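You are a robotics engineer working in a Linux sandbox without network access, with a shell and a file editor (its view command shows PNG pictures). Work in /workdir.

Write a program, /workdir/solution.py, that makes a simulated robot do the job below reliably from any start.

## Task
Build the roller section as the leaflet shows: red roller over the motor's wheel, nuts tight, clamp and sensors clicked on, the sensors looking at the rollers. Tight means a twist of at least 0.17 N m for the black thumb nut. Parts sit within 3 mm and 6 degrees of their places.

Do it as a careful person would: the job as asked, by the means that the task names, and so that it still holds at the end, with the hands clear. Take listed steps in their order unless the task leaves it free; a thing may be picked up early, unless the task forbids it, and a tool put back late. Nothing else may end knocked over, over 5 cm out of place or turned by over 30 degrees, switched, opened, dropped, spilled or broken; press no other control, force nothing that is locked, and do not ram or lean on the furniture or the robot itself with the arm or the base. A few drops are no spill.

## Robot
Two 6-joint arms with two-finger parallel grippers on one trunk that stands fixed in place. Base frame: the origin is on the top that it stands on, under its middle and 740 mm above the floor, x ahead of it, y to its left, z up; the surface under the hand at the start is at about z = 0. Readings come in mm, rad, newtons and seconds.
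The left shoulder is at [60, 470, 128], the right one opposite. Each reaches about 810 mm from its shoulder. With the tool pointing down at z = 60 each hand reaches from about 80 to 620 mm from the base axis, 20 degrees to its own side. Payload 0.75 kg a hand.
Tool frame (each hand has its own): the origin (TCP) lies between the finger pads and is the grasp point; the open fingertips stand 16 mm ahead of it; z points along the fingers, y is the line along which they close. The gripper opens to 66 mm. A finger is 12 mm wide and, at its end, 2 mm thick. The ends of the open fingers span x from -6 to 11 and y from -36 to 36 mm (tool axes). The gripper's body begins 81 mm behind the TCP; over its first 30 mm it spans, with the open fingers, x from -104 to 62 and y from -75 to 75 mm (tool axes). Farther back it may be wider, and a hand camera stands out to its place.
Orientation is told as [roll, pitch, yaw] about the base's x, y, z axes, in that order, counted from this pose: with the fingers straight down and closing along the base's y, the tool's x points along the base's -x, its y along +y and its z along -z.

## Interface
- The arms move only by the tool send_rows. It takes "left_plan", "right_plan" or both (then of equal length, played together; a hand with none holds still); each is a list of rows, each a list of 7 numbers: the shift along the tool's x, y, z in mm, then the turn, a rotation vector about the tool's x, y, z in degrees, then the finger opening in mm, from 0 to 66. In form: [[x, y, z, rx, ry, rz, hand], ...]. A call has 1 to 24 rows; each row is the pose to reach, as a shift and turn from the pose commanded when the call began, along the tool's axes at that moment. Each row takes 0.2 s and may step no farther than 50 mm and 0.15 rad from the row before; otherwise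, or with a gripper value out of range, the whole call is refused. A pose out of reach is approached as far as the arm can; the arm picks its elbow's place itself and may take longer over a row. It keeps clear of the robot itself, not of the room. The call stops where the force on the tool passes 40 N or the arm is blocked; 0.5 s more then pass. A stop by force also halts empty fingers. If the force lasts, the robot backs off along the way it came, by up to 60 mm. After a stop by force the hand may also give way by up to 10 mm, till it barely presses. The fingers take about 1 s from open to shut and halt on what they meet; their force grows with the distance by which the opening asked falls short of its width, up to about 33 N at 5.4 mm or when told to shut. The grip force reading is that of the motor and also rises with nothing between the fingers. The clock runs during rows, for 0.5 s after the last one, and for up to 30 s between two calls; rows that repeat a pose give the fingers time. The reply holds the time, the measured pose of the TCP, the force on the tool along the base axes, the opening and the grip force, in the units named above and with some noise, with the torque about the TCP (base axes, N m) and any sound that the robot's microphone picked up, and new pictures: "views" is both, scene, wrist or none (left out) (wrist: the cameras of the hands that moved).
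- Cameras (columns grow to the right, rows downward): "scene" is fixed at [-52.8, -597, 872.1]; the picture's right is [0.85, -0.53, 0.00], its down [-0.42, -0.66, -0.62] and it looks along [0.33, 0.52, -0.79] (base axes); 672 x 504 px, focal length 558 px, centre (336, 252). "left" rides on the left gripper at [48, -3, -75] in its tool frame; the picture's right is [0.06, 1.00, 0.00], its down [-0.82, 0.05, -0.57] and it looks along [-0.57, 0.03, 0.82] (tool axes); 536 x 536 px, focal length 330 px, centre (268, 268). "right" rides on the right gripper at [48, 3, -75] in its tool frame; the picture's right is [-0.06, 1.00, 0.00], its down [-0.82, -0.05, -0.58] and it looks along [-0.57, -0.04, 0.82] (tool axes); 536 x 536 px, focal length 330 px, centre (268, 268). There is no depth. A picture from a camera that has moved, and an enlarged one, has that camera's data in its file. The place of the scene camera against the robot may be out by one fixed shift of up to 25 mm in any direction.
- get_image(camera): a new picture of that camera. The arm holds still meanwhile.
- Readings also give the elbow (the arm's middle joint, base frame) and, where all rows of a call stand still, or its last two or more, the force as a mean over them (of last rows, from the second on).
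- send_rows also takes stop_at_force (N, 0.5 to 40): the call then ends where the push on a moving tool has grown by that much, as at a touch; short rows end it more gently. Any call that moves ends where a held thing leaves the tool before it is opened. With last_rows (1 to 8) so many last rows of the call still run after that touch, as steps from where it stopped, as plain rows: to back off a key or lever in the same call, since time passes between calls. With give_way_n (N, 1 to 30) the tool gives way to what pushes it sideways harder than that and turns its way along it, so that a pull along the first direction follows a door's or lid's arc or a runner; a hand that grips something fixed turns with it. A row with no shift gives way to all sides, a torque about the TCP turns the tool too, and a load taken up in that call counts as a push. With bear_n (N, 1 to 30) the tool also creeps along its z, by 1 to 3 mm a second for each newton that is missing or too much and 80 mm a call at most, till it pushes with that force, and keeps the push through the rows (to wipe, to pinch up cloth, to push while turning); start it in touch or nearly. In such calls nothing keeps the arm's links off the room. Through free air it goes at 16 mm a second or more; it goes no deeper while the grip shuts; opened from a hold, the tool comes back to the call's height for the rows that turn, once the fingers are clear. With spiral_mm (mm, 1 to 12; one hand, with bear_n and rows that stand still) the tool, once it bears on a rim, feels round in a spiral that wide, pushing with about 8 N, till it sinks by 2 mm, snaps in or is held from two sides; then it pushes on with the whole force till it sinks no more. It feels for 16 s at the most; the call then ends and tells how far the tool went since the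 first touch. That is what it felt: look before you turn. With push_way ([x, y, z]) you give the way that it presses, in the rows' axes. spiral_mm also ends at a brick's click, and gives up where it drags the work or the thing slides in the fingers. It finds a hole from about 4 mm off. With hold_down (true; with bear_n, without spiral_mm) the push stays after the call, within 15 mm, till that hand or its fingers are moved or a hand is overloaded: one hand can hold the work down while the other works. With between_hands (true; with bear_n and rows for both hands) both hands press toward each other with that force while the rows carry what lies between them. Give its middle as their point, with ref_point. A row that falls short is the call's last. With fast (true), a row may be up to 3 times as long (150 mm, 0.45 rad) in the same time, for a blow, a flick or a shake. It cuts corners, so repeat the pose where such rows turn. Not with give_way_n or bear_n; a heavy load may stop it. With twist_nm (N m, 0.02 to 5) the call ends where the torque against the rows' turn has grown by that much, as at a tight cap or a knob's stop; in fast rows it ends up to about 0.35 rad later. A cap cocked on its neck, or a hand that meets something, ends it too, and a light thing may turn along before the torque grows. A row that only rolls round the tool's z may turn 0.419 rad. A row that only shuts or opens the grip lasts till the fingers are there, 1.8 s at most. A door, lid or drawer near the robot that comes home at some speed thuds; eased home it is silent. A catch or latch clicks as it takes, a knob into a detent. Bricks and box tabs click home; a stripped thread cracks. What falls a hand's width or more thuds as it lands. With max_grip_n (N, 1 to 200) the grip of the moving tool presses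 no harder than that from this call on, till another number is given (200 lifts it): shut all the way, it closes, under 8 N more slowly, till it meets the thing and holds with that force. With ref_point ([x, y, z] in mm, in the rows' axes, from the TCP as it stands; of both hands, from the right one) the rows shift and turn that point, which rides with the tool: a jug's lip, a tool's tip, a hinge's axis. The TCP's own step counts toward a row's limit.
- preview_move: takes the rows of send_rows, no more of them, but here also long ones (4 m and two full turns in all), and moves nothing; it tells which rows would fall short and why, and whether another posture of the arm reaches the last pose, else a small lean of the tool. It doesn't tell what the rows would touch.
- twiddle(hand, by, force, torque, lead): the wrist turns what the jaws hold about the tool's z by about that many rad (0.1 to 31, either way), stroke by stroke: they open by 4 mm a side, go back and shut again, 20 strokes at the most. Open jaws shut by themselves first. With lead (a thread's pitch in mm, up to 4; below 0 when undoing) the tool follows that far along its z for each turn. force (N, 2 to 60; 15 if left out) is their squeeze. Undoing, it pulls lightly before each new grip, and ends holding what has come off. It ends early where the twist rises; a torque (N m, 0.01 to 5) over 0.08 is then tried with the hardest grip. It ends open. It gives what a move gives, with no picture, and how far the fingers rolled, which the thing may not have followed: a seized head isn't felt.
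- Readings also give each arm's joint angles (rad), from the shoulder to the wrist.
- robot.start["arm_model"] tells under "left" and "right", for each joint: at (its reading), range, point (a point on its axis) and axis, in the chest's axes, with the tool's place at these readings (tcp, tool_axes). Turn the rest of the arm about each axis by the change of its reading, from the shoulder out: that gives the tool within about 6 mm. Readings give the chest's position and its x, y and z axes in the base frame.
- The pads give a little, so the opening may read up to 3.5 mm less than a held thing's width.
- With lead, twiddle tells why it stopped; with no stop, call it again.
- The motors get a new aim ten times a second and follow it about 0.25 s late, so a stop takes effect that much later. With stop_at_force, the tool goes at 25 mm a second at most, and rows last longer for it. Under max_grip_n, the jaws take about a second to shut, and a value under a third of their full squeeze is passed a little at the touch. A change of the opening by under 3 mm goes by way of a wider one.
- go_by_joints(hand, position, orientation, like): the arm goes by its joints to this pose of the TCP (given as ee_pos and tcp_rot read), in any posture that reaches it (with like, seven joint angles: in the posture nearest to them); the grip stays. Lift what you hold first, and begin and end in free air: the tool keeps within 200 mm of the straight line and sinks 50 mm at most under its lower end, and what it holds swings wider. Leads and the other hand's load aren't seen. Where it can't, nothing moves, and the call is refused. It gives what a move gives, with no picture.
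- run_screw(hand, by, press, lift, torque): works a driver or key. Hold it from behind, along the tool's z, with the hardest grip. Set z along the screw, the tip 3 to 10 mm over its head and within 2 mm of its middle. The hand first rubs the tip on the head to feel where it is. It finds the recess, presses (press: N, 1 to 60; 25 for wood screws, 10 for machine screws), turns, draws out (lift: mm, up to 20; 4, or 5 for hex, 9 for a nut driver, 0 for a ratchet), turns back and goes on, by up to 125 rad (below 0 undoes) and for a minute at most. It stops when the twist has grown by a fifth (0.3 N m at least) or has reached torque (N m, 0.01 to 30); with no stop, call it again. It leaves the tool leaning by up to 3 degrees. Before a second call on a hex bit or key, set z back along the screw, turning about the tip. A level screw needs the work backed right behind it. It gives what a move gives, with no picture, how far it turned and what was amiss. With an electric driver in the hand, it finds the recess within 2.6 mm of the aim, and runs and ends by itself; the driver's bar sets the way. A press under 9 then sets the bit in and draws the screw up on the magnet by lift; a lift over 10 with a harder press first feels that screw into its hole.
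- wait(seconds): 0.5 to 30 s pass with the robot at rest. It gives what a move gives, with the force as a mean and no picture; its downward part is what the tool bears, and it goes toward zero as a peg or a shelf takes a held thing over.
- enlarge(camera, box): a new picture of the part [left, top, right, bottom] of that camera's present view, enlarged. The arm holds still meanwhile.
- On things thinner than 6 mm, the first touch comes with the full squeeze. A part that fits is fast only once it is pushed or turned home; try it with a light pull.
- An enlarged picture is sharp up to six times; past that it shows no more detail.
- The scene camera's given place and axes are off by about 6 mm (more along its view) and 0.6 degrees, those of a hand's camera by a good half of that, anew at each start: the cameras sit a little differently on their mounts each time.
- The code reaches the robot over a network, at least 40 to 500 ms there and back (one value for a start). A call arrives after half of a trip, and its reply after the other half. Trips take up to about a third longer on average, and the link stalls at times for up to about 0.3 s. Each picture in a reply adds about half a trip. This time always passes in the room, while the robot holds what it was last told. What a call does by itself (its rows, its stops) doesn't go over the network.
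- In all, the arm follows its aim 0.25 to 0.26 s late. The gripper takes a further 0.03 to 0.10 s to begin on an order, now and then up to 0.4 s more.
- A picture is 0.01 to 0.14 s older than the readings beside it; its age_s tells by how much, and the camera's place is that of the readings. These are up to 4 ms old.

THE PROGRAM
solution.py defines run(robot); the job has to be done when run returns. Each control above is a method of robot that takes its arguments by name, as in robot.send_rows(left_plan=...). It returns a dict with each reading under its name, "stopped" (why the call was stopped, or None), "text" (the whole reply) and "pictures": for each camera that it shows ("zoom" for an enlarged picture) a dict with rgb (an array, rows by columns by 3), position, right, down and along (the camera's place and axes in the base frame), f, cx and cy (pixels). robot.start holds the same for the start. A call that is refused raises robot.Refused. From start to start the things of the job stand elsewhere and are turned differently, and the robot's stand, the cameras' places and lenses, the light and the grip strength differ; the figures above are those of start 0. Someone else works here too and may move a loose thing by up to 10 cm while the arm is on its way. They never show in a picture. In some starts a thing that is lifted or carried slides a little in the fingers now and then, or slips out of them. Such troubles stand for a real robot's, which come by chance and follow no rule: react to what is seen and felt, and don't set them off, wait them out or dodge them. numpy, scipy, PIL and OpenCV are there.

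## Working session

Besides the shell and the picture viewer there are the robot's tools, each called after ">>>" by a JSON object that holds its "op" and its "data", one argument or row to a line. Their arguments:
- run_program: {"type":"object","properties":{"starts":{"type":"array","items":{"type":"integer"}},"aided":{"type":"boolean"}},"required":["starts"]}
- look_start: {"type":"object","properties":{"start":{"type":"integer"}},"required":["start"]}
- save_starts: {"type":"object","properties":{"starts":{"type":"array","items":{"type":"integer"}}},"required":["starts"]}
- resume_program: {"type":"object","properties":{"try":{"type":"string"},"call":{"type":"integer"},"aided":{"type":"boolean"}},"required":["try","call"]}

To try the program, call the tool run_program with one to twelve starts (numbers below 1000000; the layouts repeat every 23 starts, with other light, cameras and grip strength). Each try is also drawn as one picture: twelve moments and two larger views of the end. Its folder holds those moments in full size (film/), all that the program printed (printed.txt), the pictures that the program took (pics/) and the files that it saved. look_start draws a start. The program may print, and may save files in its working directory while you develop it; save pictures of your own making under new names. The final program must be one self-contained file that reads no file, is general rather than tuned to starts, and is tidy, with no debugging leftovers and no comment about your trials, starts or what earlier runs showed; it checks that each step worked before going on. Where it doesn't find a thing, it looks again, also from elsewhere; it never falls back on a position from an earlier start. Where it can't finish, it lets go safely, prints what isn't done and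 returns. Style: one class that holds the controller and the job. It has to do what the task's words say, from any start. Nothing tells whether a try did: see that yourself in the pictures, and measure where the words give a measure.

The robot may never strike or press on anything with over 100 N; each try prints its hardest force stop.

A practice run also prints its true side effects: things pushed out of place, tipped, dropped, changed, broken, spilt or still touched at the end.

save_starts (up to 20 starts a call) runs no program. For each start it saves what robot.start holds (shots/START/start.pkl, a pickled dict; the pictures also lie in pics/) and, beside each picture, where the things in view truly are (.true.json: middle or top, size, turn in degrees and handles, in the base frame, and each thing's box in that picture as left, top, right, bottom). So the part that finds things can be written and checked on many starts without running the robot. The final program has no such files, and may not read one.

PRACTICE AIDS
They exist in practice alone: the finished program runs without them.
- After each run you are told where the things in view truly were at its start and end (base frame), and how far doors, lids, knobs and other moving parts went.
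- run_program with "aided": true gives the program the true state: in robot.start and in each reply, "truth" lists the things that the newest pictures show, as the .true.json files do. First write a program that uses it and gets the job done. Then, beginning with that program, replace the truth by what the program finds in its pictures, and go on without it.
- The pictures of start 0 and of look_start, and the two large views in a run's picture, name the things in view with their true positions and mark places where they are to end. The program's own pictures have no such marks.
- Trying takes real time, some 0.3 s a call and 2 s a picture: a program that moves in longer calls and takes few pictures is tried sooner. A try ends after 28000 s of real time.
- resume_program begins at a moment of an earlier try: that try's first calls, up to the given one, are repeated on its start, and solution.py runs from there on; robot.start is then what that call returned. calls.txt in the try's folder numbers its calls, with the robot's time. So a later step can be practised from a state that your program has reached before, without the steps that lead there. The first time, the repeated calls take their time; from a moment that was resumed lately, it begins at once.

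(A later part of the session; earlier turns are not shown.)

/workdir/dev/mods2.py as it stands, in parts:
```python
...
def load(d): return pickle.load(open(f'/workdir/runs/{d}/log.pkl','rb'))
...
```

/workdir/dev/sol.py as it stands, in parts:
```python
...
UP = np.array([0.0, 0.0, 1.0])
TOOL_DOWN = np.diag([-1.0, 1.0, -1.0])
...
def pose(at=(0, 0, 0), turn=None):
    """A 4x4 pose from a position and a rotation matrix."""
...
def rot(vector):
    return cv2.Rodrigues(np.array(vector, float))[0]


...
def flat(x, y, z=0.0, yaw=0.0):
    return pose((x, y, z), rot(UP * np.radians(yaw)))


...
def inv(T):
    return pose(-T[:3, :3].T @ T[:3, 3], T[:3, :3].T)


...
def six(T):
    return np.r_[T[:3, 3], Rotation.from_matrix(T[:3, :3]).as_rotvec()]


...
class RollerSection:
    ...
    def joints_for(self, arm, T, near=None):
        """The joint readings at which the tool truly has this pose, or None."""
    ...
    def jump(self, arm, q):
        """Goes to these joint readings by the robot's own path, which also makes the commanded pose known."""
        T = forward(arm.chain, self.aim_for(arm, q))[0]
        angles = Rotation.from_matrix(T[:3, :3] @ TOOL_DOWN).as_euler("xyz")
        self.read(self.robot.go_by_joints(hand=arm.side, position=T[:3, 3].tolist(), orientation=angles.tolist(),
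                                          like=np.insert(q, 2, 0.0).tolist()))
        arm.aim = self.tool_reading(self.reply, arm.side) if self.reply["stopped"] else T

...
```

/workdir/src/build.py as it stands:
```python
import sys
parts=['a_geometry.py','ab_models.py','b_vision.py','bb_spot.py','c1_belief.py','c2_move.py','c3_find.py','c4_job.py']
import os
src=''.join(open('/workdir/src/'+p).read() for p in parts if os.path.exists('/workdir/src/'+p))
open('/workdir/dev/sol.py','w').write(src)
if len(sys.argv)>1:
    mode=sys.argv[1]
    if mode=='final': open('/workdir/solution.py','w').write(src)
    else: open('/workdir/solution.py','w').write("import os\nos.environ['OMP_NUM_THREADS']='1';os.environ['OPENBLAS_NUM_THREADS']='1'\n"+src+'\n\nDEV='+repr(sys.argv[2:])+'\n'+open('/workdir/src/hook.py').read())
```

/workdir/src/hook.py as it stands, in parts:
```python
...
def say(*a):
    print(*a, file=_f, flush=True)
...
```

```bash
cd /workdir/runs; for r in 0 3 8 11 12 13; do echo == $r; grep "==== step\|!!\|heard\|stopped" 017_start$r/dev.txt | awk '/==== step/{printf "%s:%s ", $3,$NF; next}{print ""; print substr($0,1,130)}'; echo; tail -1 017_start$r/dev.txt; done
```

```text
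== 0
0:98 1:151 
   #190 send_rows: None heard: snap

   #191 send_rows: None heard: pop
2:196 
  !! inspect: the green frame doesn't sit right
3:240 4:286 
  !! inspect: the nut doesn't sit right
5:450 
  !! inspect: the nut doesn't sit right
6:626 7:813 8:997 9:1026 10:1055 11:1082 12:1113 13:1137 14:1164 15:1189 16:1218 17:1247 18:1281 
   #1300 send_rows: None heard: snap
19:1307 
   #1344 send_rows: None heard: snap

calls 1350 t 2394.7 cpu 254.941711155
== 3
0:98 
  !! insert: the motor doesn't go onto its seat

  !! insert: the motor doesn't go onto its seat

  !! insert: the motor doesn't go onto its seat
1:517 
   #564 send_rows: None heard: snap
2:571 3:622 4:699 5:871 6:1042 7:1237 
  !! inspect: the nut doesn't sit right
8:1429 9:1514 
  !! fetch: no steel roller is found

  !! fetch: no steel roller is found

  !! fetch: no steel roller is found
10:1677 
  !! fetch: no steel roller is found

  !! fetch: no steel roller is found
11:1881 
  !! fetch: no steel roller is found

  !! fetch: no steel roller is found

  !! fetch: no steel roller is found
12:2044 
  !! fetch: no steel roller is found

  !! fetch: no steel roller is found

  !! fetch: no steel roller is found
13:2206 14:2235 15:2299 16:2395 17:2428 18:2463 
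   #2484 send_rows: None heard: snap
19:2490 
   #2532 send_rows: None heard: snap

calls 2539 t 4875.5 cpu 442.747632041
== 8
0:97 1:177 
   #179 send_rows: stopped in row 14 (right hand): the arm was blocked (arm near the robot's body); the commanded pose is now the 

  !! fetch: the right arm was stopped: stopped in row 14 (right hand): the arm was blocked (arm near the robot's body); the comman

  !! fetch: the clamp isn't gripped as it should be

  !! fetch: the clamp isn't gripped as it should be
2:226 
  !! fetch: the green frame isn't gripped as it should be

  !! insert: the green frame can't be made out in the fingers

  !! insert: the green frame doesn't go onto its seat
3:711 
  !! insert: the pink frame doesn't go onto its seat

  !! insert: the pink frame doesn't go onto its seat

  !! inspect: the pink frame doesn't sit right
4:1173 
  !! insert: the nut doesn't go onto its seat
5:1661 
  !! insert: the plate can't be made out

  !! insert: the plate can't be made out

  !! insert: the plate can't be made out
6:1714 
  !! insert: the nut doesn't go onto its seat

  !! insert: the nut doesn't go onto its seat

  !! insert: the nut doesn't go onto its seat
7:2191 
  !! insert: the nut doesn't go onto its seat

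  !! inspect: the nut doesn't sit right
15:2576 
  !! inspect: the rail doesn't sit right
18:2631 
   #2681 send_rows: None heard: snap / stops so far: 1
19:2687 
  !! insert: the sensor doesn't go onto its seat

  !! insert: the sensor doesn't go onto its seat

  !! insert: the sensor doesn't go onto its seat

calls 3112 t 4938.6 cpu 396.00933817
== 11
0:63 
  !! insert: the motor doesn't go onto its seat
1:273 
   #313 send_rows: None heard: snap
2:320 3:374 4:413 5:575 6:737 
  !! inspect: the nut doesn't sit right
7:927 
  !! inspect: the nut doesn't sit right
8:1111 9:1151 10:1177 11:1204 12:1239 13:1266 14:1301 15:1328 
  !! insert: the rail doesn't go onto its seat

  !! insert: the rail doesn't go onto its seat

  !! insert: the rail doesn't go onto its seat
16:2001 17:2035 18:2065 
   #2083 send_rows: None heard: snap
19:2090 
   #2129 send_rows: None heard: snap

calls 2135 t 3570.8 cpu 308.891334285
== 12
0:84 1:155 
   #190 send_rows: None heard: snap
2:197 3:266 4:310 
  !! inspect: the nut doesn't sit right
5:466 6:647 
  !! inspect: the nut doesn't sit right
7:829 
  !! inspect: the nut doesn't sit right
8:1010 9:1047 
  !! insert: the steel roller can't be made out in the fingers
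10:1140 11:1174 
  !! insert: the steel roller can't be made out in the fingers
12:1238 13:1269 14:1297 15:1325 16:1361 17:1399 18:1453 
   #1477 send_rows: None heard: snap
19:1483 
   #1530 send_rows: None heard: snap

calls 1536 t 2866.2 cpu 278.939005171
== 13
0:96 
  !! insert: the motor doesn't go onto its seat

  !! inspect: the motor isn't seen in its place
1:273 
  !! fetch: the clamp isn't gripped as it should be

  !! fetch: the clamp isn't gripped as it should be

  !! fetch: the clamp isn't gripped as it should be
2:348 
  !! fetch: the green frame isn't gripped as it should be

  !! fetch: the green frame isn't gripped as it should be

  !! fetch: the green frame isn't gripped as it should be
3:449 4:500 
   #504 send_rows: stopped in row 4 (right hand): the force on the tool passed its limit at 40 N (the readings are from after the 

  !! fetch: the right arm was stopped: stopped in row 4 (right hand): the force on the tool passed its limit at 40 N (the readings

  !! fetch: the nut isn't gripped as it should be
5:786 6:939 7:1126 15:1315 18:1365 
   #1414 send_rows: None heard: snap / stops so far: 1, the hardest at 40 N
19:1420 
   #1458 send_rows: None heard: snap / stops so far: 1, the hardest at 40 N

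calls 1464 t 2421.7 cpu 242.612399361
```

View /workdir/runs/017_start12/film.png

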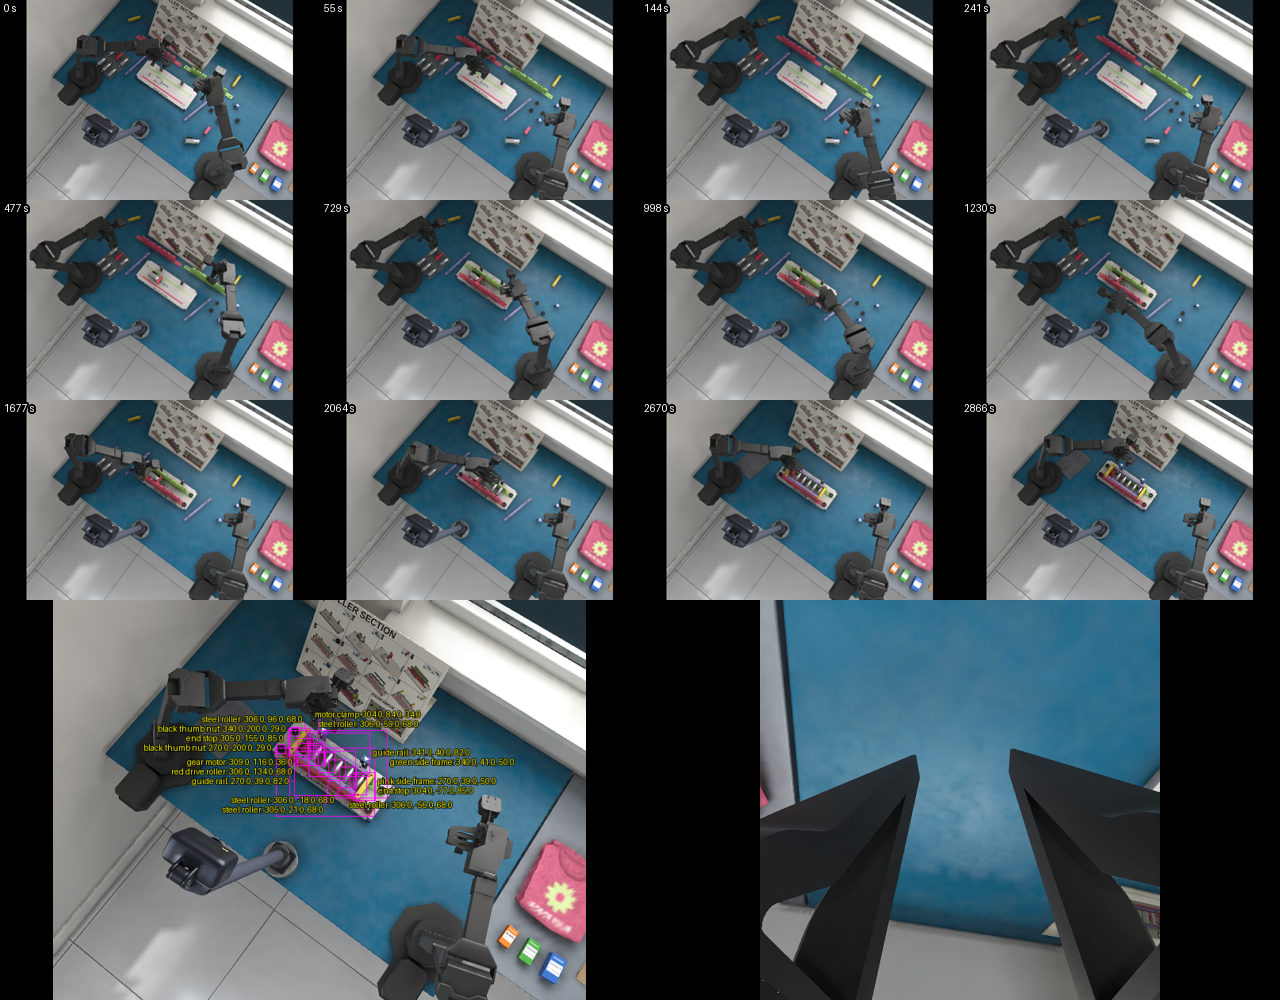

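```bash
cd /workdir/runs; awk '/==== step 1 /,/==== step 3 /' 017_start0/dev.txt | grep -v "pic \[.*wide" | cut -c1-170 | head -90; python - <<'EOF'
import pickle
L=pickle.load(open('/workdir/runs/017_start0/log.pkl','rb'))
for n,name,k,r in L['calls']:
    if 187<=n<=194: print(n,r['t'],[[round(v,1) for v in row] for row in k['left_plan']][-1],len(k['left_plan']),r['left_ee_pos'],r['left_ft_force'],r['left_wrist_torque'],[x for x in r if 'sound' in x or 'heard' in x])
EOF
```

```text
==== step 1 clamp call 151
#151 t=373 cpu=58 free_hands
#151 t=373 cpu=58 fetch clamp 
#151 t=373 cpu=58 relay  
#151 t=373 cpu=60 pick right clamp cost 0.09 [215.16 -374.28 34.41 | 0.08 0.16 70.41]
   pic [154] r clamp sup 0.96 n 67 move [0.72 -1.06 -0.70 | -0.09 -0.04 0.30] sd [0.17 0.10 0.43 | 0.20 0.19 0.20] sw 1.1 
   pic [154] r sensor sup 0.75 n 60 move [-2.83 -0.62 -0.19 | -0.07 0.11 1.50] sd [0.39 0.33 0.54 | 0.24 0.23 0.51] sw 0.6 
   pic [154] r nut sup 0.88 n 27 move [0.37 2.83 -0.33 | -0.04 0.05 -1.46] sd [0.70 0.34 0.62 | 0.24 0.25 2.66] sw -1.9 
   pic [154] r clamp sup 0.96 n 67 move [-0.00 -0.01 -0.02 | -0.02 -0.00 0.01] sd [0.13 0.08 0.31 | 0.16 0.15 0.15] sw 1.2 
   pic [156] r clamp sup 0.97 n 90 move [-0.31 -0.45 -0.27 | -0.04 0.05 -0.04] sd [0.13 0.07 0.25 | 0.14 0.14 0.13] sw 1.4 
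   pic [158] r clamp sup 0.97 n 96 move [-0.27 -0.13 -0.28 | -0.00 0.16 -0.00] sd [0.12 0.06 0.19 | 0.12 0.13 0.12] sw 1.5 
   #159 servo 1 calls from [0.59 -0.38 1.14 | 0.23 -0.14 0.21] to [0.38 -0.11 0.18 | 0.16 0.02 0.18]
   #160 fingers 0 -> 42.9 32.8
   pic [161] r clamp sup 0.96 n 79 move [-0.10 -0.21 0.04 | 0.20 0.26 -0.11] sd [0.12 0.07 0.17 | 0.21 0.17 0.21] sw 1.7 
   picked True
#161 t=396 cpu=62 set_down right 
   pic [164] r clamp sup 0.96 n 80 move [0.14 0.03 -0.06 | -0.04 -0.11 0.03] sd [0.13 0.07 0.19 | 0.26 0.21 0.22] sw 1.4 
#165 t=407 cpu=62 release right 
   #166 fingers 54.0 -> 54.2 0.0
#167 t=410 cpu=63 pick left clamp cost 0.69 [166.37 -2.32 34.00 | 0.00 0.00 -89.69]
   pic [172] l clamp sup 0.92 n 69 move [-0.15 1.91 -1.39 | 0.11 0.11 -0.16] sd [0.17 0.11 0.44 | 0.20 0.18 0.21] sw 0.4 
   pic [172] l steel roller sup 0.36 n 14 move [-1.08 2.74 -1.57 | 0.05 -0.00 -2.60] sd [0.48 3.54 1.21 | 0.24 0.25 0.98] sw 0.8 
   pic [172] l clamp sup 0.94 n 69 move [0.09 0.01 -0.34 | 0.02 0.03 0.01] sd [0.13 0.08 0.34 | 0.17 0.15 0.15] sw 0.6 
   pic [174] l clamp sup 0.96 n 87 move [0.31 0.04 -0.76 | -0.02 -0.02 -0.02] sd [0.13 0.07 0.25 | 0.14 0.13 0.13] sw 1.0 
   pic [176] l clamp sup 0.97 n 99 move [-0.13 0.23 -0.65 | -0.05 0.05 -0.03] sd [0.11 0.06 0.19 | 0.12 0.12 0.12] sw 1.3 
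   #176 servo 0 calls from [-0.38 -0.09 -0.66 | 0.03 0.06 0.13] to [-0.38 -0.09 -0.66 | 0.03 0.06 0.13]
   #177 fingers 0 -> 43.4 33.4
   pic [178] l clamp sup 0.96 n 79 move [0.12 0.49 0.03 | 0.13 -0.12 0.16] sd [0.11 0.07 0.17 | 0.24 0.18 0.23] sw 1.6 
   picked True
#178 t=433 cpu=65 insert left  
   pic [180] l plate sup 0.95 n 625 move [-0.30 -0.12 1.82 | 0.09 -0.09 0.00] sd [0.10 0.05 0.13 | 0.10 0.06 0.03] sw 0.6 
   pic [180] l clamp sup 0.95 n 68 move [0.16 0.00 -0.31 | 0.12 -0.22 -0.05] sd [0.13 0.08 0.21 | 0.32 0.21 0.23] sw 0.2 
   held in plate [-42.79 0.94 29.26 | 0.03 0.01 -0.14] F [4.4, -7.4, 0.5] w 43.4
   pic [182] l plate sup 0.97 n 631 move [-0.12 0.09 0.41 | 0.03 -0.02 0.02] sd [0.08 0.04 0.10 | 0.08 0.05 0.03] sw 0.4 
   pic [182] l clamp sup 0.85 n 67 move [-0.08 -0.01 0.10 | -0.07 0.04 -0.05] sd [0.11 0.07 0.19 | 0.27 0.15 0.18] sw 0.0 
   held in plate [-44.40 -0.18 11.76 | -0.06 0.07 -0.04] F [-0.6, 0.4, -0.3] w 43.4
   #186 servo 4 calls from [0.15 -0.16 -4.26 | -0.07 -0.06 0.04] to [-0.21 0.87 -2.78 | 0.04 0.05 0.08]
#186 t=449 cpu=67 dip left 7.282363797917375
   pic [188] l plate sup 0.96 n 619 move [-0.03 -0.14 -0.05 | 0.02 -0.01 -0.02] sd [0.10 0.04 0.10 | 0.08 0.05 0.03] sw 0.2 
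   pic [188] l clamp sup 0.85 n 70 move [-0.02 0.00 0.02 | -0.06 0.02 -0.03] sd [0.09 0.06 0.17 | 0.23 0.13 0.15] sw -0.0 
   held in plate [-44.53 -0.65 3.60 | -0.48 0.73 -0.11] F [-3.5, 4.9, -2.6] w 43.4
#188 t=452 cpu=67 push_home left   
#189 t=454 cpu=67 press left 18
   #190 send_rows: None heard: snap
   #191 send_rows: None heard: pop
   pic [192] l plate sup 0.96 n 616 move [-0.13 0.25 -0.04 | 0.03 -0.00 -0.00] sd [0.10 0.04 0.10 | 0.08 0.05 0.03] sw 0.2 
   pic [192] l clamp sup 0.92 n 64 move [0.04 0.00 0.00 | -0.04 -0.07 -0.02] sd [0.08 0.06 0.16 | 0.20 0.11 0.13] sw -0.1 
   held in plate [-43.57 0.21 2.24 | -0.13 0.48 0.12] F [-4.1, 6.6, -2.3] w 43.4
#192 t=458 cpu=68 release left plate
   #193 fingers 54.0 -> 54.3 0.0
#194 t=462 cpu=68 inspect left clamp
   pic [196] l plate sup 0.97 n 716 move [0.48 -0.38 0.11 | -0.01 -0.00 -0.02] sd [0.12 0.05 0.15 | 0.08 0.06 0.04] sw 0.4 
   pic [196] l clamp sup 0.79 n 62 move [-0.76 -0.15 -1.15 | 0.39 0.13 0.31] sd [0.21 0.20 0.52 | 0.39 0.28 0.22] sw -0.8 
==== step 2 green frame call 196
#196 t=465 cpu=69 free_hands
#196 t=465 cpu=69 fetch green frame 
#196 t=465 cpu=70 pick right green frame cost 2.35 [473.96 -159.64 57.54 | 12.66 -12.59 88.00]
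   pic [199] r steel roller sup 0.55 n 10 move [0.57 -2.48 -2.65 | -0.12 0.06 3.89] sd [2.79 2.90 1.00 | 0.25 0.26 2.39] sw -0.5 
   pic [199] r green frame sup 0.85 n 139 move [-0.65 -0.05 -0.18 | -0.32 0.00 0.11] sd [0.46 0.07 0.54 | 0.09 0.23 0.06] sw -0.3 
   pic [201] r green frame sup 0.85 n 142 move [-0.45 -0.30 0.22 | -0.12 -0.13 -0.01] sd [0.41 0.05 0.42 | 0.07 0.20 0.04] sw -0.8 
   pic [203] r green frame sup 0.74 n 159 move [0.09 -0.75 -0.62 | 0.22 0.14 -0.02] sd [0.25 0.06 0.29 | 0.07 0.17 0.04] sw -2.4 
   #206 servo 3 calls from [-1.05 1.37 -0.57 | 0.09 -0.36 0.06] to [0.04 0.32 1.27 | -0.05 -0.45 -0.45]
   #207 fingers 0 -> 7.3 32.8
   pic [208] r green frame sup 0.76 n 135 move [1.53 0.14 -0.23 | 0.49 0.32 0.01] sd [0.32 0.08 0.21 | 0.09 0.19 0.05] sw -1.2 
   picked True
#208 t=489 cpu=72 insert right  
   pic [211] r plate sup 0.99 n 239 move [0.16 -0.59 0.11 | -0.10 -0.02 -0.03] sd [0.18 0.10 0.21 | 0.13 0.12 0.07] sw 0.9 
   pic [211] r green frame sup 0.69 n 129 move [-0.18 0.22 -0.21 | 0.23 0.07 0.07] sd [0.39 0.08 0.24 | 0.10 0.25 0.06] sw -1.1 
   held in plate [1.12 38.08 37.85 | 0.29 -1.30 0.15] F [2.3, 4.0, -0.1] w 7.3
   pic [213] r plate sup 0.95 n 219 move [0.01 0.02 -0.03 | -0.04 -0.02 0.02] sd [0.18 0.09 0.16 | 0.12 0.09 0.06] sw 1.0 
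   pic [213] r green frame sup 0.73 n 123 move [0.07 -0.15 -0.02 | -0.16 -0.09 0.03] sd [0.44 0.06 0.30 | 0.07 0.14 0.03] sw 1.4 
   held in plate [0.64 38.83 19.10 | -0.29 -0.26 -0.09] F [-5.2, -7.1, -4.6] w 7.3
   #221 servo 8 calls from [-4.14 0.33 -2.10 | 0.27 -0.29 0.09] to [-1.37 -0.28 -3.12 | -0.16 -0.94 0.04]
   pic [222] r plate sup 0.97 n 220 move [-0.07 -0.21 0.23 | -0.05 0.01 0.01] sd [0.15 0.08 0.14 | 0.11 0.08 0.06] sw 1.0 
   pic [222] r green frame sup 0.71 n 123 move [0.05 -0.09 0.01 | -0.10 -0.04 0.03] sd [0.37 0.05 0.25 | 0.06 0.12 0.03] sw 1.8 
   held in plate [-1.96 34.92 18.79 | -1.53 0.92 0.02] F [1.8, 3.5, -2.4] w 7.3
   #229 servo 7 calls from [-1.54 -1.00 -1.75 | -0.91 -1.54 -0.02] to [-0.87 -0.19 -2.77 | -0.11 -0.29 -0.08]
#229 t=525 cpu=75 dip right 7.273884597851932
#230 t=526 cpu=75 dip right 2.0358091704961563
   pic [232] r plate sup 0.96 n 223 move [0.05 -0.02 -0.00 | -0.03 0.01 0.01] sd [0.18 0.09 0.16 | 0.12 0.09 0.07] sw 0.8 
   pic [232] r green frame sup 0.81 n 125 move [-0.01 -0.01 0.01 | -0.03 0.04 -0.01] sd [0.30 0.06 0.22 | 0.07 0.13 0.04] sw -0.7 
   held in plate [0.37 33.85 14.26 | -0.72 -0.36 -0.12] F [3.1, 4.2, -1.8] w 7.3
#232 t=529 cpu=75 push_home right   
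#233 t=532 cpu=75 press right 6
   pic [236] r plate sup 0.95 n 231 move [0.07 -0.39 0.11 | -0.07 0.00 -0.00] sd [0.20 0.10 0.15 | 0.12 0.08 0.07] sw 0.5 
   pic [236] r green frame sup 0.79 n 129 move [-0.22 -0.11 -0.11 | -0.13 0.14 -0.00] sd [0.27 0.05 0.20 | 0.06 0.11 0.03] sw 0.0 
   held in plate [0.15 34.67 -1.55 | -0.03 0.75 0.21] F [-3.1, -4.1, -5.6] w 7.3
#236 t=536 cpu=76 release right plate
   #237 fingers 18.0 -> 17.4 0.1
#238 t=540 cpu=76 inspect right green frame
187 450.7 [0.8, -0.6, 7.1, 0.5, 0.7, 0.0, 0.0] 5 [303.4, 81.4, 54.0] [-4.8, 5.2, -2.6] [-0.25, -0.25, 0.0] []
188 451.6 [0, 0, 0, 0, 0, 0, 0.0] 1 [303.3, 81.4, 54.1] [-3.5, 4.9, -2.6] [-0.27, -0.24, -0.08] []
189 454.1 [0.0, 0.4, 3.1, -0.5, -0.7, -0.1, 0.0] 5 [304.2, 80.5, 51.8] [2.2, -3.3, 0.2] [0.0, 0.11, 0.04] []
190 456.2 [11.6, -5.5, 26.4, 2.1, 3.7, -0.1, 0.0] 7 [304.0, 81.4, 50.2] [0.8, -1.2, 23.8] [-0.06, 0.28, -0.05] ['heard']
191 457.2 [-9.9, 4.7, -26.9, -2.1, -3.4, -0.1, 0.0] 2 [304.2, 80.7, 52.6] [-4.4, 7.6, -2.1] [-0.23, -0.17, 0.0] ['heard']
192 458.1 [0, 0, 0, 0, 0, 0, 0.0] 1 [304.3, 80.6, 52.7] [-4.1, 6.6, -2.3] [-0.2, -0.17, -0.01] []
193 459.9 [0, 0, 0, 0, 0, 0, 54.0] 1 [304.5, 80.6, 52.9] [1.3, -1.0, -0.9] [0.13, 0.21, 0.01] []
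194 462.2 [-1.5, -0.1, -32.8, 0.1, 0.1, 0.2, 54.0] 8 [304.2, 80.0, 82.1] [-1.8, 1.0, -3.1] [-0.3, -0.07, 0.01] []
```

```bash
cd /workdir/runs; awk '/==== step 0 /,/==== step 2 /' 017_start13/dev.txt | grep -v "pic \[.*wide\|dip left\|plate sup" | cut -c1-170 | awk 'NR<22 || NR>75' | head -120; grep "^left\|^right" 017_start13/dev.txt | cut -c1-260
```

```text
==== step 0 motor call 96
#96 t=266 cpu=49 free_hands
#96 t=266 cpu=49 fetch motor 
#96 t=266 cpu=49 relay  
#96 t=266 cpu=51 pick right motor cost 0.05 [119.55 -192.49 24.80 | 0.14 -0.25 105.00]
   pic [99] r motor sup 0.81 n 129 move [-0.88 -0.48 0.09 | 0.09 0.25 -0.16] sd [0.11 0.13 0.31 | 0.25 0.19 0.16] sw -0.3 
   pic [99] r motor sup 0.80 n 128 move [-0.03 0.02 -0.03 | 0.06 0.11 -0.01] sd [0.09 0.11 0.23 | 0.23 0.15 0.12] sw -0.2 
   pic [101] r motor sup 0.74 n 156 move [0.36 0.11 -0.32 | -0.01 0.05 -0.01] sd [0.09 0.11 0.21 | 0.22 0.13 0.11] sw -0.4 
   pic [103] r motor sup 0.76 n 224 move [-0.21 0.06 -0.06 | 0.12 0.04 -0.05] sd [0.08 0.10 0.15 | 0.20 0.11 0.09] sw 0.5 
   #106 servo 3 calls from [0.33 -1.14 0.16 | 0.22 -0.16 -0.17] to [0.05 -0.40 0.34 | 0.48 -0.19 -0.07]
   #107 fingers 0 -> 23.1 33.1
   pic [108] r motor sup 0.78 n 189 move [-0.12 0.40 -0.15 | 0.13 -0.12 0.19] sd [0.08 0.14 0.14 | 0.30 0.13 0.12] sw -0.1 
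   picked True
#108 t=287 cpu=52 set_down right 
   pic [110] r motor sup 0.70 n 186 move [-0.13 0.04 -0.03 | -0.20 0.48 -0.11] sd [0.09 0.21 0.16 | 0.45 0.15 0.15] sw 0.6 
#111 t=295 cpu=53 release right 
   #112 fingers 34.0 -> 33.9 0.0
#113 t=298 cpu=53 pick left motor cost 1.90 [165.99 -15.84 25.00 | -0.00 -0.00 -90.18]
   pic [118] l motor sup 0.70 n 100 move [0.98 1.02 -3.13 | 0.12 -0.07 0.25] sd [0.14 0.13 0.33 | 0.25 0.22 0.14] sw -1.0 
   pic [118] l motor sup 0.71 n 99 move [0.10 0.07 -0.27 | 0.05 -0.11 -0.01] sd [0.12 0.12 0.25 | 0.23 0.19 0.11] sw -0.8 
   pic [120] l motor sup 0.83 n 129 move [-0.60 0.37 -0.57 | -0.05 -0.09 0.06] sd [0.10 0.11 0.19 | 0.21 0.17 0.09] sw -0.4 
   pic [210] l motor sup 0.69 n 200 move [0.01 0.00 0.00 | -0.02 -0.04 0.01] sd [0.08 0.13 0.11 | 0.31 0.11 0.07] sw -0.1 
   held in plate [-75.65 -0.82 4.63 | -0.26 0.02 -0.01] F [1.5, -1.5, 1.3] w 22.9
   pic [212] l motor sup 0.74 n 193 move [0.00 0.01 0.00 | 0.02 -0.03 -0.00] sd [0.07 0.11 0.09 | 0.27 0.09 0.06] sw -0.0 
   held in plate [-74.82 -0.60 9.22 | 0.01 -0.47 -0.01] F [-1.4, 1.7, -3.5] w 22.9
   #213 servo 1 calls from [0.60 0.97 -4.32 | 0.47 0.01 0.01] to [-0.45 0.36 -3.05 | 0.28 0.29 -0.04]
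   pic [215] l motor sup 0.69 n 197 move [-0.01 -0.00 0.01 | -0.02 0.05 0.00] sd [0.06 0.10 0.08 | 0.24 0.08 0.06] sw 0.3 
   held in plate [-76.85 -0.55 1.85 | -0.31 0.57 -0.01] F [-3.0, 4.1, -2.1] w 22.9
#215 t=458 cpu=70 push_home left   
#216 t=460 cpu=70 press left 6
   pic [219] l motor sup 0.48 n 195 move [-0.03 -0.02 0.00 | -0.07 0.08 0.02] sd [0.06 0.10 0.08 | 0.23 0.08 0.06] sw -0.3 
   held in plate [-77.41 -0.59 1.65 | -0.28 1.66 -0.10] F [-0.2, 1.5, -2.5] w 22.9
   pic [221] l motor sup 0.72 n 199 move [-0.01 0.01 0.01 | 0.00 0.02 0.02] sd [0.10 0.17 0.13 | 0.39 0.12 0.09] sw -0.2 
   held in plate [-76.14 -0.35 7.16 | -0.05 0.10 -0.04] F [1.5, -2.2, -2.9] w 22.9
   #223 servo 2 calls from [0.31 1.31 -2.14 | -0.10 -0.05 0.04] to [-0.18 0.79 -2.13 | -0.13 0.12 0.07]
   pic [225] l motor sup 0.72 n 197 move [-0.01 0.02 0.00 | 0.03 0.07 -0.02] sd [0.08 0.14 0.10 | 0.32 0.10 0.07] sw -0.0 
   held in plate [-77.95 -0.34 1.87 | -0.25 0.91 -0.04] F [-1.4, 1.6, -0.9] w 22.9
#225 t=474 cpu=72 push_home left   
#226 t=476 cpu=73 press left 6
   pic [229] l motor sup 0.48 n 196 move [-0.07 -0.02 0.01 | -0.07 0.13 0.03] sd [0.08 0.13 0.09 | 0.30 0.09 0.07] sw -0.6 
   held in plate [-79.16 -0.30 2.92 | -0.05 2.82 -0.31] F [-1.9, 2.0, -3.1] w 22.9
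   pic [231] l motor sup 0.72 n 209 move [0.01 -0.03 0.00 | -0.08 0.03 0.04] sd [0.09 0.14 0.11 | 0.32 0.11 0.08] sw -0.6 
   held in plate [-76.41 -0.29 8.24 | 0.01 0.18 -0.02] F [1.2, -1.6, -2.3] w 22.9
   #236 servo 5 calls from [0.33 -1.72 -3.20 | -0.18 0.01 0.02] to [-0.01 0.16 -2.50 | 0.44 -0.11 0.02]
   pic [239] l motor sup 0.26 n 206 move [0.09 -0.01 -0.09 | -0.12 -0.08 -0.00] sd [0.08 0.13 0.09 | 0.30 0.11 0.08] sw -1.3 
   held in plate [-71.76 -0.28 1.47 | -1.38 -5.28 0.43] F [0.9, -2.9, 1.7] w 22.9
  !! insert: the motor doesn't go onto its seat
#239 t=495 cpu=75 free_hands
#239 t=495 cpu=75 set_down left 
   pic [241] l motor sup 0.59 n 222 move [-0.06 -0.06 0.11 | -0.17 0.07 0.04] sd [0.10 0.17 0.13 | 0.40 0.13 0.10] sw 0.3 
#242 t=504 cpu=76 release left 
   #243 fingers 34.0 -> 34.1 0.0
#244 t=507 cpu=76 fetch motor 
#244 t=507 cpu=76 pick left motor cost 1.90 [166.66 -15.11 25.00 | 0.00 0.00 -89.67]
   pic [246] l motor sup 0.68 n 142 move [1.00 -0.72 -1.73 | -0.01 0.03 -0.37] sd [0.09 0.12 0.28 | 0.23 0.18 0.15] sw 0.4 
   pic [246] l motor sup 0.70 n 151 move [0.02 0.01 -0.20 | -0.00 0.01 -0.01] sd [0.07 0.11 0.20 | 0.21 0.14 0.11] sw 0.7 
   pic [248] l motor sup 0.84 n 126 move [-0.26 0.60 -0.58 | 0.03 -0.10 0.02] sd [0.09 0.10 0.19 | 0.19 0.14 0.09] sw -0.5 
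   pic [250] l motor sup 0.81 n 240 move [-0.68 -0.07 0.20 | 0.04 0.24 0.09] sd [0.09 0.09 0.13 | 0.18 0.12 0.08] sw 0.8 
   #251 servo 1 calls from [0.26 1.18 1.03 | 0.39 0.07 -0.15] to [0.16 0.23 -0.37 | 0.23 0.13 0.24]
   #252 fingers 0 -> 23.0 32.4
   pic [253] l motor sup 0.84 n 227 move [-0.23 -0.33 0.22 | 0.02 0.39 -0.01] sd [0.09 0.13 0.12 | 0.27 0.15 0.10] sw 0.4 
   picked True
#253 t=521 cpu=78 insert left  
   pic [255] l motor sup 0.70 n 202 move [0.05 0.50 -0.12 | 1.10 -0.12 -0.06] sd [0.12 0.18 0.15 | 0.40 0.19 0.12] sw -0.1 
   held in plate [-76.44 1.44 28.09 | 1.13 -0.03 0.06] F [1.0, -0.8, -3.8] w 23.0
   pic [257] l motor sup 0.69 n 208 move [-0.02 0.01 0.01 | 0.05 0.02 -0.01] sd [0.09 0.14 0.11 | 0.30 0.14 0.09] sw 0.0 
   held in plate [-74.76 -0.57 6.94 | -1.35 -1.18 -1.04] F [-1.9, 2.9, -3.0] w 23.0
   #263 servo 6 calls from [0.18 0.70 -2.21 | 1.18 -1.34 1.04] to [-0.30 0.32 -2.81 | 0.44 -0.18 0.13]
   pic [265] l motor sup 0.71 n 201 move [0.02 -0.02 -0.01 | -0.05 -0.02 0.01] sd [0.08 0.16 0.11 | 0.36 0.13 0.09] sw -0.8 
   held in plate [-75.63 -0.49 1.59 | -0.59 -0.00 -0.14] F [-1.1, 1.8, -2.2] w 23.0
#265 t=541 cpu=81 push_home left   
#266 t=544 cpu=81 press left 6
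   pic [269] l motor sup 0.68 n 199 move [0.04 -0.04 -0.03 | -0.07 -0.14 0.02] sd [0.07 0.13 0.09 | 0.30 0.11 0.07] sw -1.1 
   held in plate [-73.99 -0.78 -1.00 | -0.85 -1.90 0.56] F [1.3, -3.3, -3.0] w 23.0
#269 t=547 cpu=81 release left plate
   #270 fingers 34.0 -> 33.8 0.1
#271 t=552 cpu=82 inspect left motor
   pic [273] l motor sup 0.49 n 154 move [-0.69 -0.18 -0.30 | -0.55 0.43 0.04] sd [0.20 0.15 0.32 | 0.34 0.39 0.17] sw 0.3 
  !! inspect: the motor isn't seen in its place
FAILED 0 the motor isn't seen in its place
==== step 1 clamp call 273
#273 t=554 cpu=82 free_hands
#273 t=554 cpu=82 fetch clamp 
#273 t=554 cpu=82 relay  
#273 t=554 cpu=84 pick right clamp cost 0.38 [193.29 -386.19 33.74 | 0.09 0.05 91.85]
   pic [276] r clamp sup 0.88 n 69 move [0.84 -1.20 0.52 | -0.03 0.01 0.04] sd [0.18 0.11 0.45 | 0.22 0.18 0.20] sw 0.1 
   pic [276] r sensor sup 0.78 n 50 move [1.79 -1.27 -0.64 | -0.22 0.09 -0.70] sd [0.44 0.24 0.55 | 0.24 0.22 0.44] sw -0.4 
   pic [276] r clamp sup 0.88 n 69 move [0.03 -0.01 0.12 | 0.00 0.01 -0.00] sd [0.13 0.09 0.33 | 0.18 0.14 0.15] sw 0.3 
   #277 send_rows: None right hand out of reach, approached as far as the arm can: row 1 (row 1: the arm would meet the robot's body; short by 10.0 mm and 0.017 rad)
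   pic [278] r clamp sup 0.86 n 70 move [0.00 -0.01 0.05 | -0.00 0.01 0.00] sd [0.12 0.08 0.28 | 0.15 0.12 0.12] sw 0.6 
   #279 send_rows: None right hand out of reach, approached as far as the arm can: row 4 (row 4: the arm would meet the robot's body; short by 11.0 mm and 0.0 rad)
   pic [280] r clamp sup 0.81 n 70 move [-0.05 -0.07 0.04 | 0.04 -0.00 -0.02] sd [0.11 0.08 0.26 | 0.14 0.11 0.11] sw 0.4 
   #281 send_rows: None right hand out of reach, approached as far as the arm can: row 1 (row 1: the arm would meet the robot's body; short by 12.0 mm and 0.017 rad)
   #282 send_rows: None right hand out of reach, approached as far as the arm can: row 1 (row 1: the arm would meet the robot's body; short by 7.0 mm and 0.017 rad)
   #283 send_rows: None right hand out of reach, approached as far as the arm can: row 1 (row 1: the arm would meet the robot's body; short by 7.0 mm and 0.017 rad)
   #284 send_rows: None right hand out of reach, approached as far as the arm can: row 1 (row 1: the arm would meet the robot's body; short by 7.0 mm and 0.017 rad)
   #285 send_rows: None right hand out of reach, approached as far as the arm can: row 1 (row 1: the arm would meet the robot's body; short by 8.0 mm and 0.017 rad)
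   #286 send_rows: None right hand out of reach, approached as far as the arm can: row 1 (row 1: the arm would meet the robot's body; short by 8.0 mm and 0.017 rad)
   #287 send_rows: None right hand out of reach, approached as far as the arm can: row 1 (row 1: the arm would meet the robot's body; short by 8.0 mm and 0.017 rad)
   #288 send_rows: None right hand out of reach, approached as far as the arm can: row 1 (row 1: the arm would meet the robot's body; short by 8.0 mm and 0.035 rad)
   #289 send_rows: None right hand out of reach, approached as far as the arm can: row 1 (row 1: the arm would meet the robot's body; short by 8.0 mm and 0.035 rad)
   #290 send_rows: None right hand out of reach, approached as far as the arm can: row 1 (row 1: the arm would meet the robot's body; short by 8.0 mm and 0.035 rad)
   #291 send_rows: None right hand out of reach, approached as far as the arm can: row 1 (row 1: the arm would meet the robot's body; short by 8.0 mm and 0.035 rad)
   #292 send_rows: None right hand out of reach, approached as far as the arm can: row 1 (row 1: the arm would meet the robot's body; short by 8.0 mm and 0.035 rad)
   #293 send_rows: None right hand out of reach, approached as far as the arm can: row 1 (row 1: the arm would meet the robot's body; short by 9.0 mm and 0.035 rad)
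   #294 send_rows: None right hand out of reach, approached as far as the arm can: row 1 (row 1: the arm would meet the robot's body; short by 9.0 mm and 0.035 rad)
   #294 servo 14 calls from [1.02 0.32 -52.12 | 0.64 -0.79 -0.01] to [1.28 1.22 -51.39 | 0.71 -0.92 -0.04]
   #295 fingers 0 -> 0.0 21.0
  !! fetch: the clamp isn't gripped as it should be
#295 t=584 cpu=86 free_hands
   #296 fingers 56.0 -> 55.6 0.1
   pic [300] r clamp sup 0.93 n 38 move [-0.04 -0.72 0.07 | -0.01 0.03 1.60] sd [0.18 0.21 0.77 | 0.27 0.27 0.37] sw 0.4 
#300 t=595 cpu=87 fetch clamp 
#300 t=595 cpu=87 relay  
#300 t=595 cpu=89 pick right clamp cost 0.41 [192.67 -386.89 34.07 | -0.03 0.02 91.60]
   pic [303] r clamp sup 0.80 n 53 move [0.20 -0.52 0.71 | -0.01 -0.08 0.14] sd [0.18 0.11 0.60 | 0.21 0.20 0.23] sw -0.1 
   pic [303] r clamp sup 0.79 n 52 move [0.08 0.02 0.30 | 0.03 -0.03 -0.01] sd [0.15 0.09 0.49 | 0.18 0.17 0.16] sw -0.3 
   pic [305] r clamp sup 0.76 n 66 move [-0.01 -0.04 -0.15 | -0.01 0.11 0.07] sd [0.15 0.10 0.44 | 0.17 0.15 0.14] sw -0.0 
   #306 send_rows: None right hand out of reach, approached as far as the arm can: row 6 (row 6: the arm would meet the robot's body; short by 7.0 mm and 0.0 rad)
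   pic [307] r clamp sup 0.83 n 69 move [-0.13 -0.10 -0.07 | -0.04 0.06 0.02] sd [0.14 0.09 0.36 | 0.16 0.13 0.12] sw 0.0 
left errors [-0.34  0.75  0.02  0.2   0.07  3.68] [-0.17 -0.52 -0.11  0.03  0.42  0.07] [-0.1  -0.01 -0.03  0.2 ] mount [-1.15 -0.71 5.38 | -0.10 0.14 0.18] drag [[-1.4, -4.5, 5.4, 2.9, 0.8, 1.4], [0.3, 1.7, 0.3, -0.1, 0.4, 0.8]]
right errors [-0.23  0.22  0.05  0.83 -0.88 -1.53] [ 0.02 -0.23 -0.24  0.09 -0.46 -0.01] [ 0.01  0.01 -0.1  -0.13] mount [1.89 -1.29 0.10 | -0.07 -0.13 0.19] drag [[3.1, -1.6, -5.9, -12.8, 0.4, 7.9], [0.1, 1.4, 0.7, 2.5, -1.0, -0.6]]
```

```bash
cd /workdir/src; cat >> experiments.py <<'EOF'
def zone(job):
    arm = job.arms[1]
    job.jump(arm, job.joints_for(arm, flat(290, -380, 150) @ pose(turn=TOOL_DOWN)))
    row = lambda T: [float(v) for v in six(inv(arm.aim) @ T) * np.r_[1, 1, 1, [180 / np.pi] * 3]] + [50.0]
    base = np.array([60, -470, 0.]); out = []; first = True
    for az in (10, 60):
      u = np.array([np.cos(np.radians(az)), np.sin(np.radians(az)), 0])
      for tilt in (0, 15, 30):
        for yaw in (0, 45, 90, -45, -90, 135, 160):
          for z in (25, 90):
            Ts = [pose(base + u * r + UP * z, rot(np.cross(UP, u) * np.radians(tilt)) @ rot(UP * np.radians(az + yaw)) @ TOOL_DOWN) for r in range(230, 95, -10)]
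            r = job.robot._r.preview_move(right_plan=[row(T) for T in Ts])
            if first: say({k: v for k, v in r.items() if k != 'pictures'}); first = False
            out.append((az, tilt, yaw, z, r['text'], [job.joints_for(arm, T) for T in Ts]))
    pickle.dump(out, open('zone.pkl', 'wb'))
EOF
python build.py dev zone
```

```text
(no output)
```

>>> {"op": "run_program", "data": {
  "starts": [0]
}}

```text
start 0: the program ran to its end; ended at 24 s after 85 calls; force stops 0; side effects: none; picture: runs/018_start0/film.png
truly, at the start (base frame, mm): gear motor middle [176.0, -264.0, 20.0], turned -73.0 degrees; pink side frame middle [488.0, 209.0, 35.0], turned -88.0 degrees; green side frame middle [471.0, -161.0, 35.0], turned -92.0 degrees; red drive roller middle [329.0, 386.0, 15.0], turned -105.0 degrees; steel roller middle [246.0, 461.0, 15.0], turned -105.0 degrees; steel roller middle [233.0, 413.0, 15.0], turned -105.0 degrees; steel roller middle [219.0, 365.0, 15.0], turned -105.0 degrees; steel roller middle [342.0, 434.0, 15.0], turned -105.0 degrees; steel roller middle [316.0, 338.0, 15.0], turned -105.0 degrees; guide rail middle [276.0, 269.0, 6.0], turned -8.0 degrees; end stop middle [497.0, 509.0, 9.0], turned -93.0 degrees; guide rail middle [320.0, -181.0, 6.0], turned -7.0 degrees; end stop middle [503.0, -376.0, 9.0], turned -95.0 degrees; motor clamp middle [208.0, -378.0, 18.0], turned -110.0 degrees; black thumb nut middle [417.0, -237.0, 8.0], turned 81.0 degrees; black thumb nut middle [401.0, -285.0, 8.0], turned 60.0 degrees
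truly, at the end (base frame, mm): gear motor middle [176.0, -264.0, 20.0], turned -73.0 degrees; pink side frame middle [488.0, 209.0, 35.0], turned -88.0 degrees; green side frame middle [471.0, -161.0, 35.0], turned -92.0 degrees; red drive roller middle [329.0, 386.0, 15.0], turned -105.0 degrees; steel roller middle [246.0, 461.0, 15.0], turned -105.0 degrees; steel roller middle [233.0, 413.0, 15.0], turned -105.0 degrees; steel roller middle [219.0, 365.0, 15.0], turned -105.0 degrees; steel roller middle [342.0, 434.0, 15.0], turned -105.0 degrees; steel roller middle [316.0, 338.0, 15.0], turned -105.0 degrees; guide rail middle [276.0, 269.0, 6.0], turned -8.0 degrees; end stop middle [497.0, 509.0, 9.0], turned -93.0 degrees; guide rail middle [320.0, -181.0, 6.0], turned -7.0 degrees; end stop middle [503.0, -376.0, 9.0], turned -95.0 degrees; motor clamp middle [208.0, -378.0, 18.0], turned -110.0 degrees; black thumb nut middle [401.0, -285.0, 8.0], turned 60.0 degrees; black thumb nut middle [340.0, -403.0, 8.0], turned 102.0 degrees
```

```bash
cd /workdir/runs/018_start0; head -c 1500 dev.txt; python - <<'EOF'
import pickle,re
out=pickle.load(open('zone.pkl','rb'))
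print()
for k in (0,4,14,30): print(out[k][:4],out[k][4][:500])
EOF
```

```text
{'stopped': None, 'text': "right hand would fall short: row 11, 12, 13, 14 (row 11: the arm would meet the robot's body; short by 9.0 mm and 0.0 rad; no clear posture reaches the last pose from here)", 'right hand would fall short': "row 11, 12, 13, 14 (row 11: the arm would meet the robot's body; short by 9.0 mm and 0.0 rad; no clear posture reaches the last pose from here)"}
left errors [0. 0. 0. 0. 0. 0.] [0. 0. 0. 0. 0. 0.] [0. 0. 0. 0.] mount [0.00 0.00 0.00 | 0.00 0.00 0.00] drag [[0.0, 0.0, 0.0, 0.0, 0.0, 0.0], [0.0, 0.0, 0.0, 0.0, 0.0, 0.0]]
right errors [0. 0. 0. 0. 0. 0.] [0. 0. 0. 0. 0. 0.] [0. 0. 0. 0.] mount [0.00 0.00 0.00 | 0.00 0.00 0.00] drag [[0.0, 0.0, 0.0, 0.0, 0.0, 0.0], [0.0, 0.0, 0.0, 0.0, 0.0, 0.0]]
plate [0.00 0.00 0.00 | 0.00 0.00 0.00]
pink frame False [0.00 0.00 0.00 | 0.00 0.00 0.00] 
green frame False [0.00 0.00 0.00 | 0.00 0.00 0.00] 
rail False [0.00 0.00 0.00 | 0.00 0.00 0.00] 
rail False [0.00 0.00 0.00 | 0.00 0.00 0.00] 
stop False [0.00 0.00 0.00 | 0.00 0.00 0.00] 
stop False [0.00 0.00 0.00 | 0.00 0.00 0.00] 
red roller False [0.00 0.00 0.00 | 0.00 0.00 0.00] 
clamp False [0.00 0.00 0.00 | 0.00 0.00 0.00] 
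sensor False [0.00 0.00 0.00 | 0.00 0.00 0.00] 
sensor False [0.00 0.00 0.00 | 0.00 0.00 0.00] 
motor False [0.00 0.00 0.00 | 0.00 0.00 0.00] 
steel roller False [0.00 0.00 0.00 | 0.00 0.00 0.00] 
steel roller False [0.00 0.00 0.00 | 0.00 0.00 0.00] 
steel roller False [0.00 0.00 0.00 | 0.00 0.00 0.00] 
steel roller False [0.00 0.00 0.00
(10, 0, 0, 25) right hand would fall short: row 11, 12, 13, 14 (row 11: the arm would meet the robot's body; short by 9.0 mm and 0.0 rad; no clear posture reaches the last pose from here)
(10, 0, 90, 25) right hand would fall short: row 7, 8, 9, 10, 11, 12, 13, 14 (row 7: the arm would meet the robot's body; short by 4.0 mm and 0.0 rad; no clear posture reaches the last pose from here)
(10, 15, 0, 25) right hand would fall short: row 12, 13, 14 (row 12: the arm would meet the robot's body; short by 4.0 mm and 0.0 rad; no clear posture reaches the last pose from here)
(10, 30, 45, 25) right hand would fall short: row 10, 11, 12, 13, 14 (row 10: the arm would meet the robot's body; short by 9.0 mm and 0.0 rad; no clear posture reaches the last pose from here)
```

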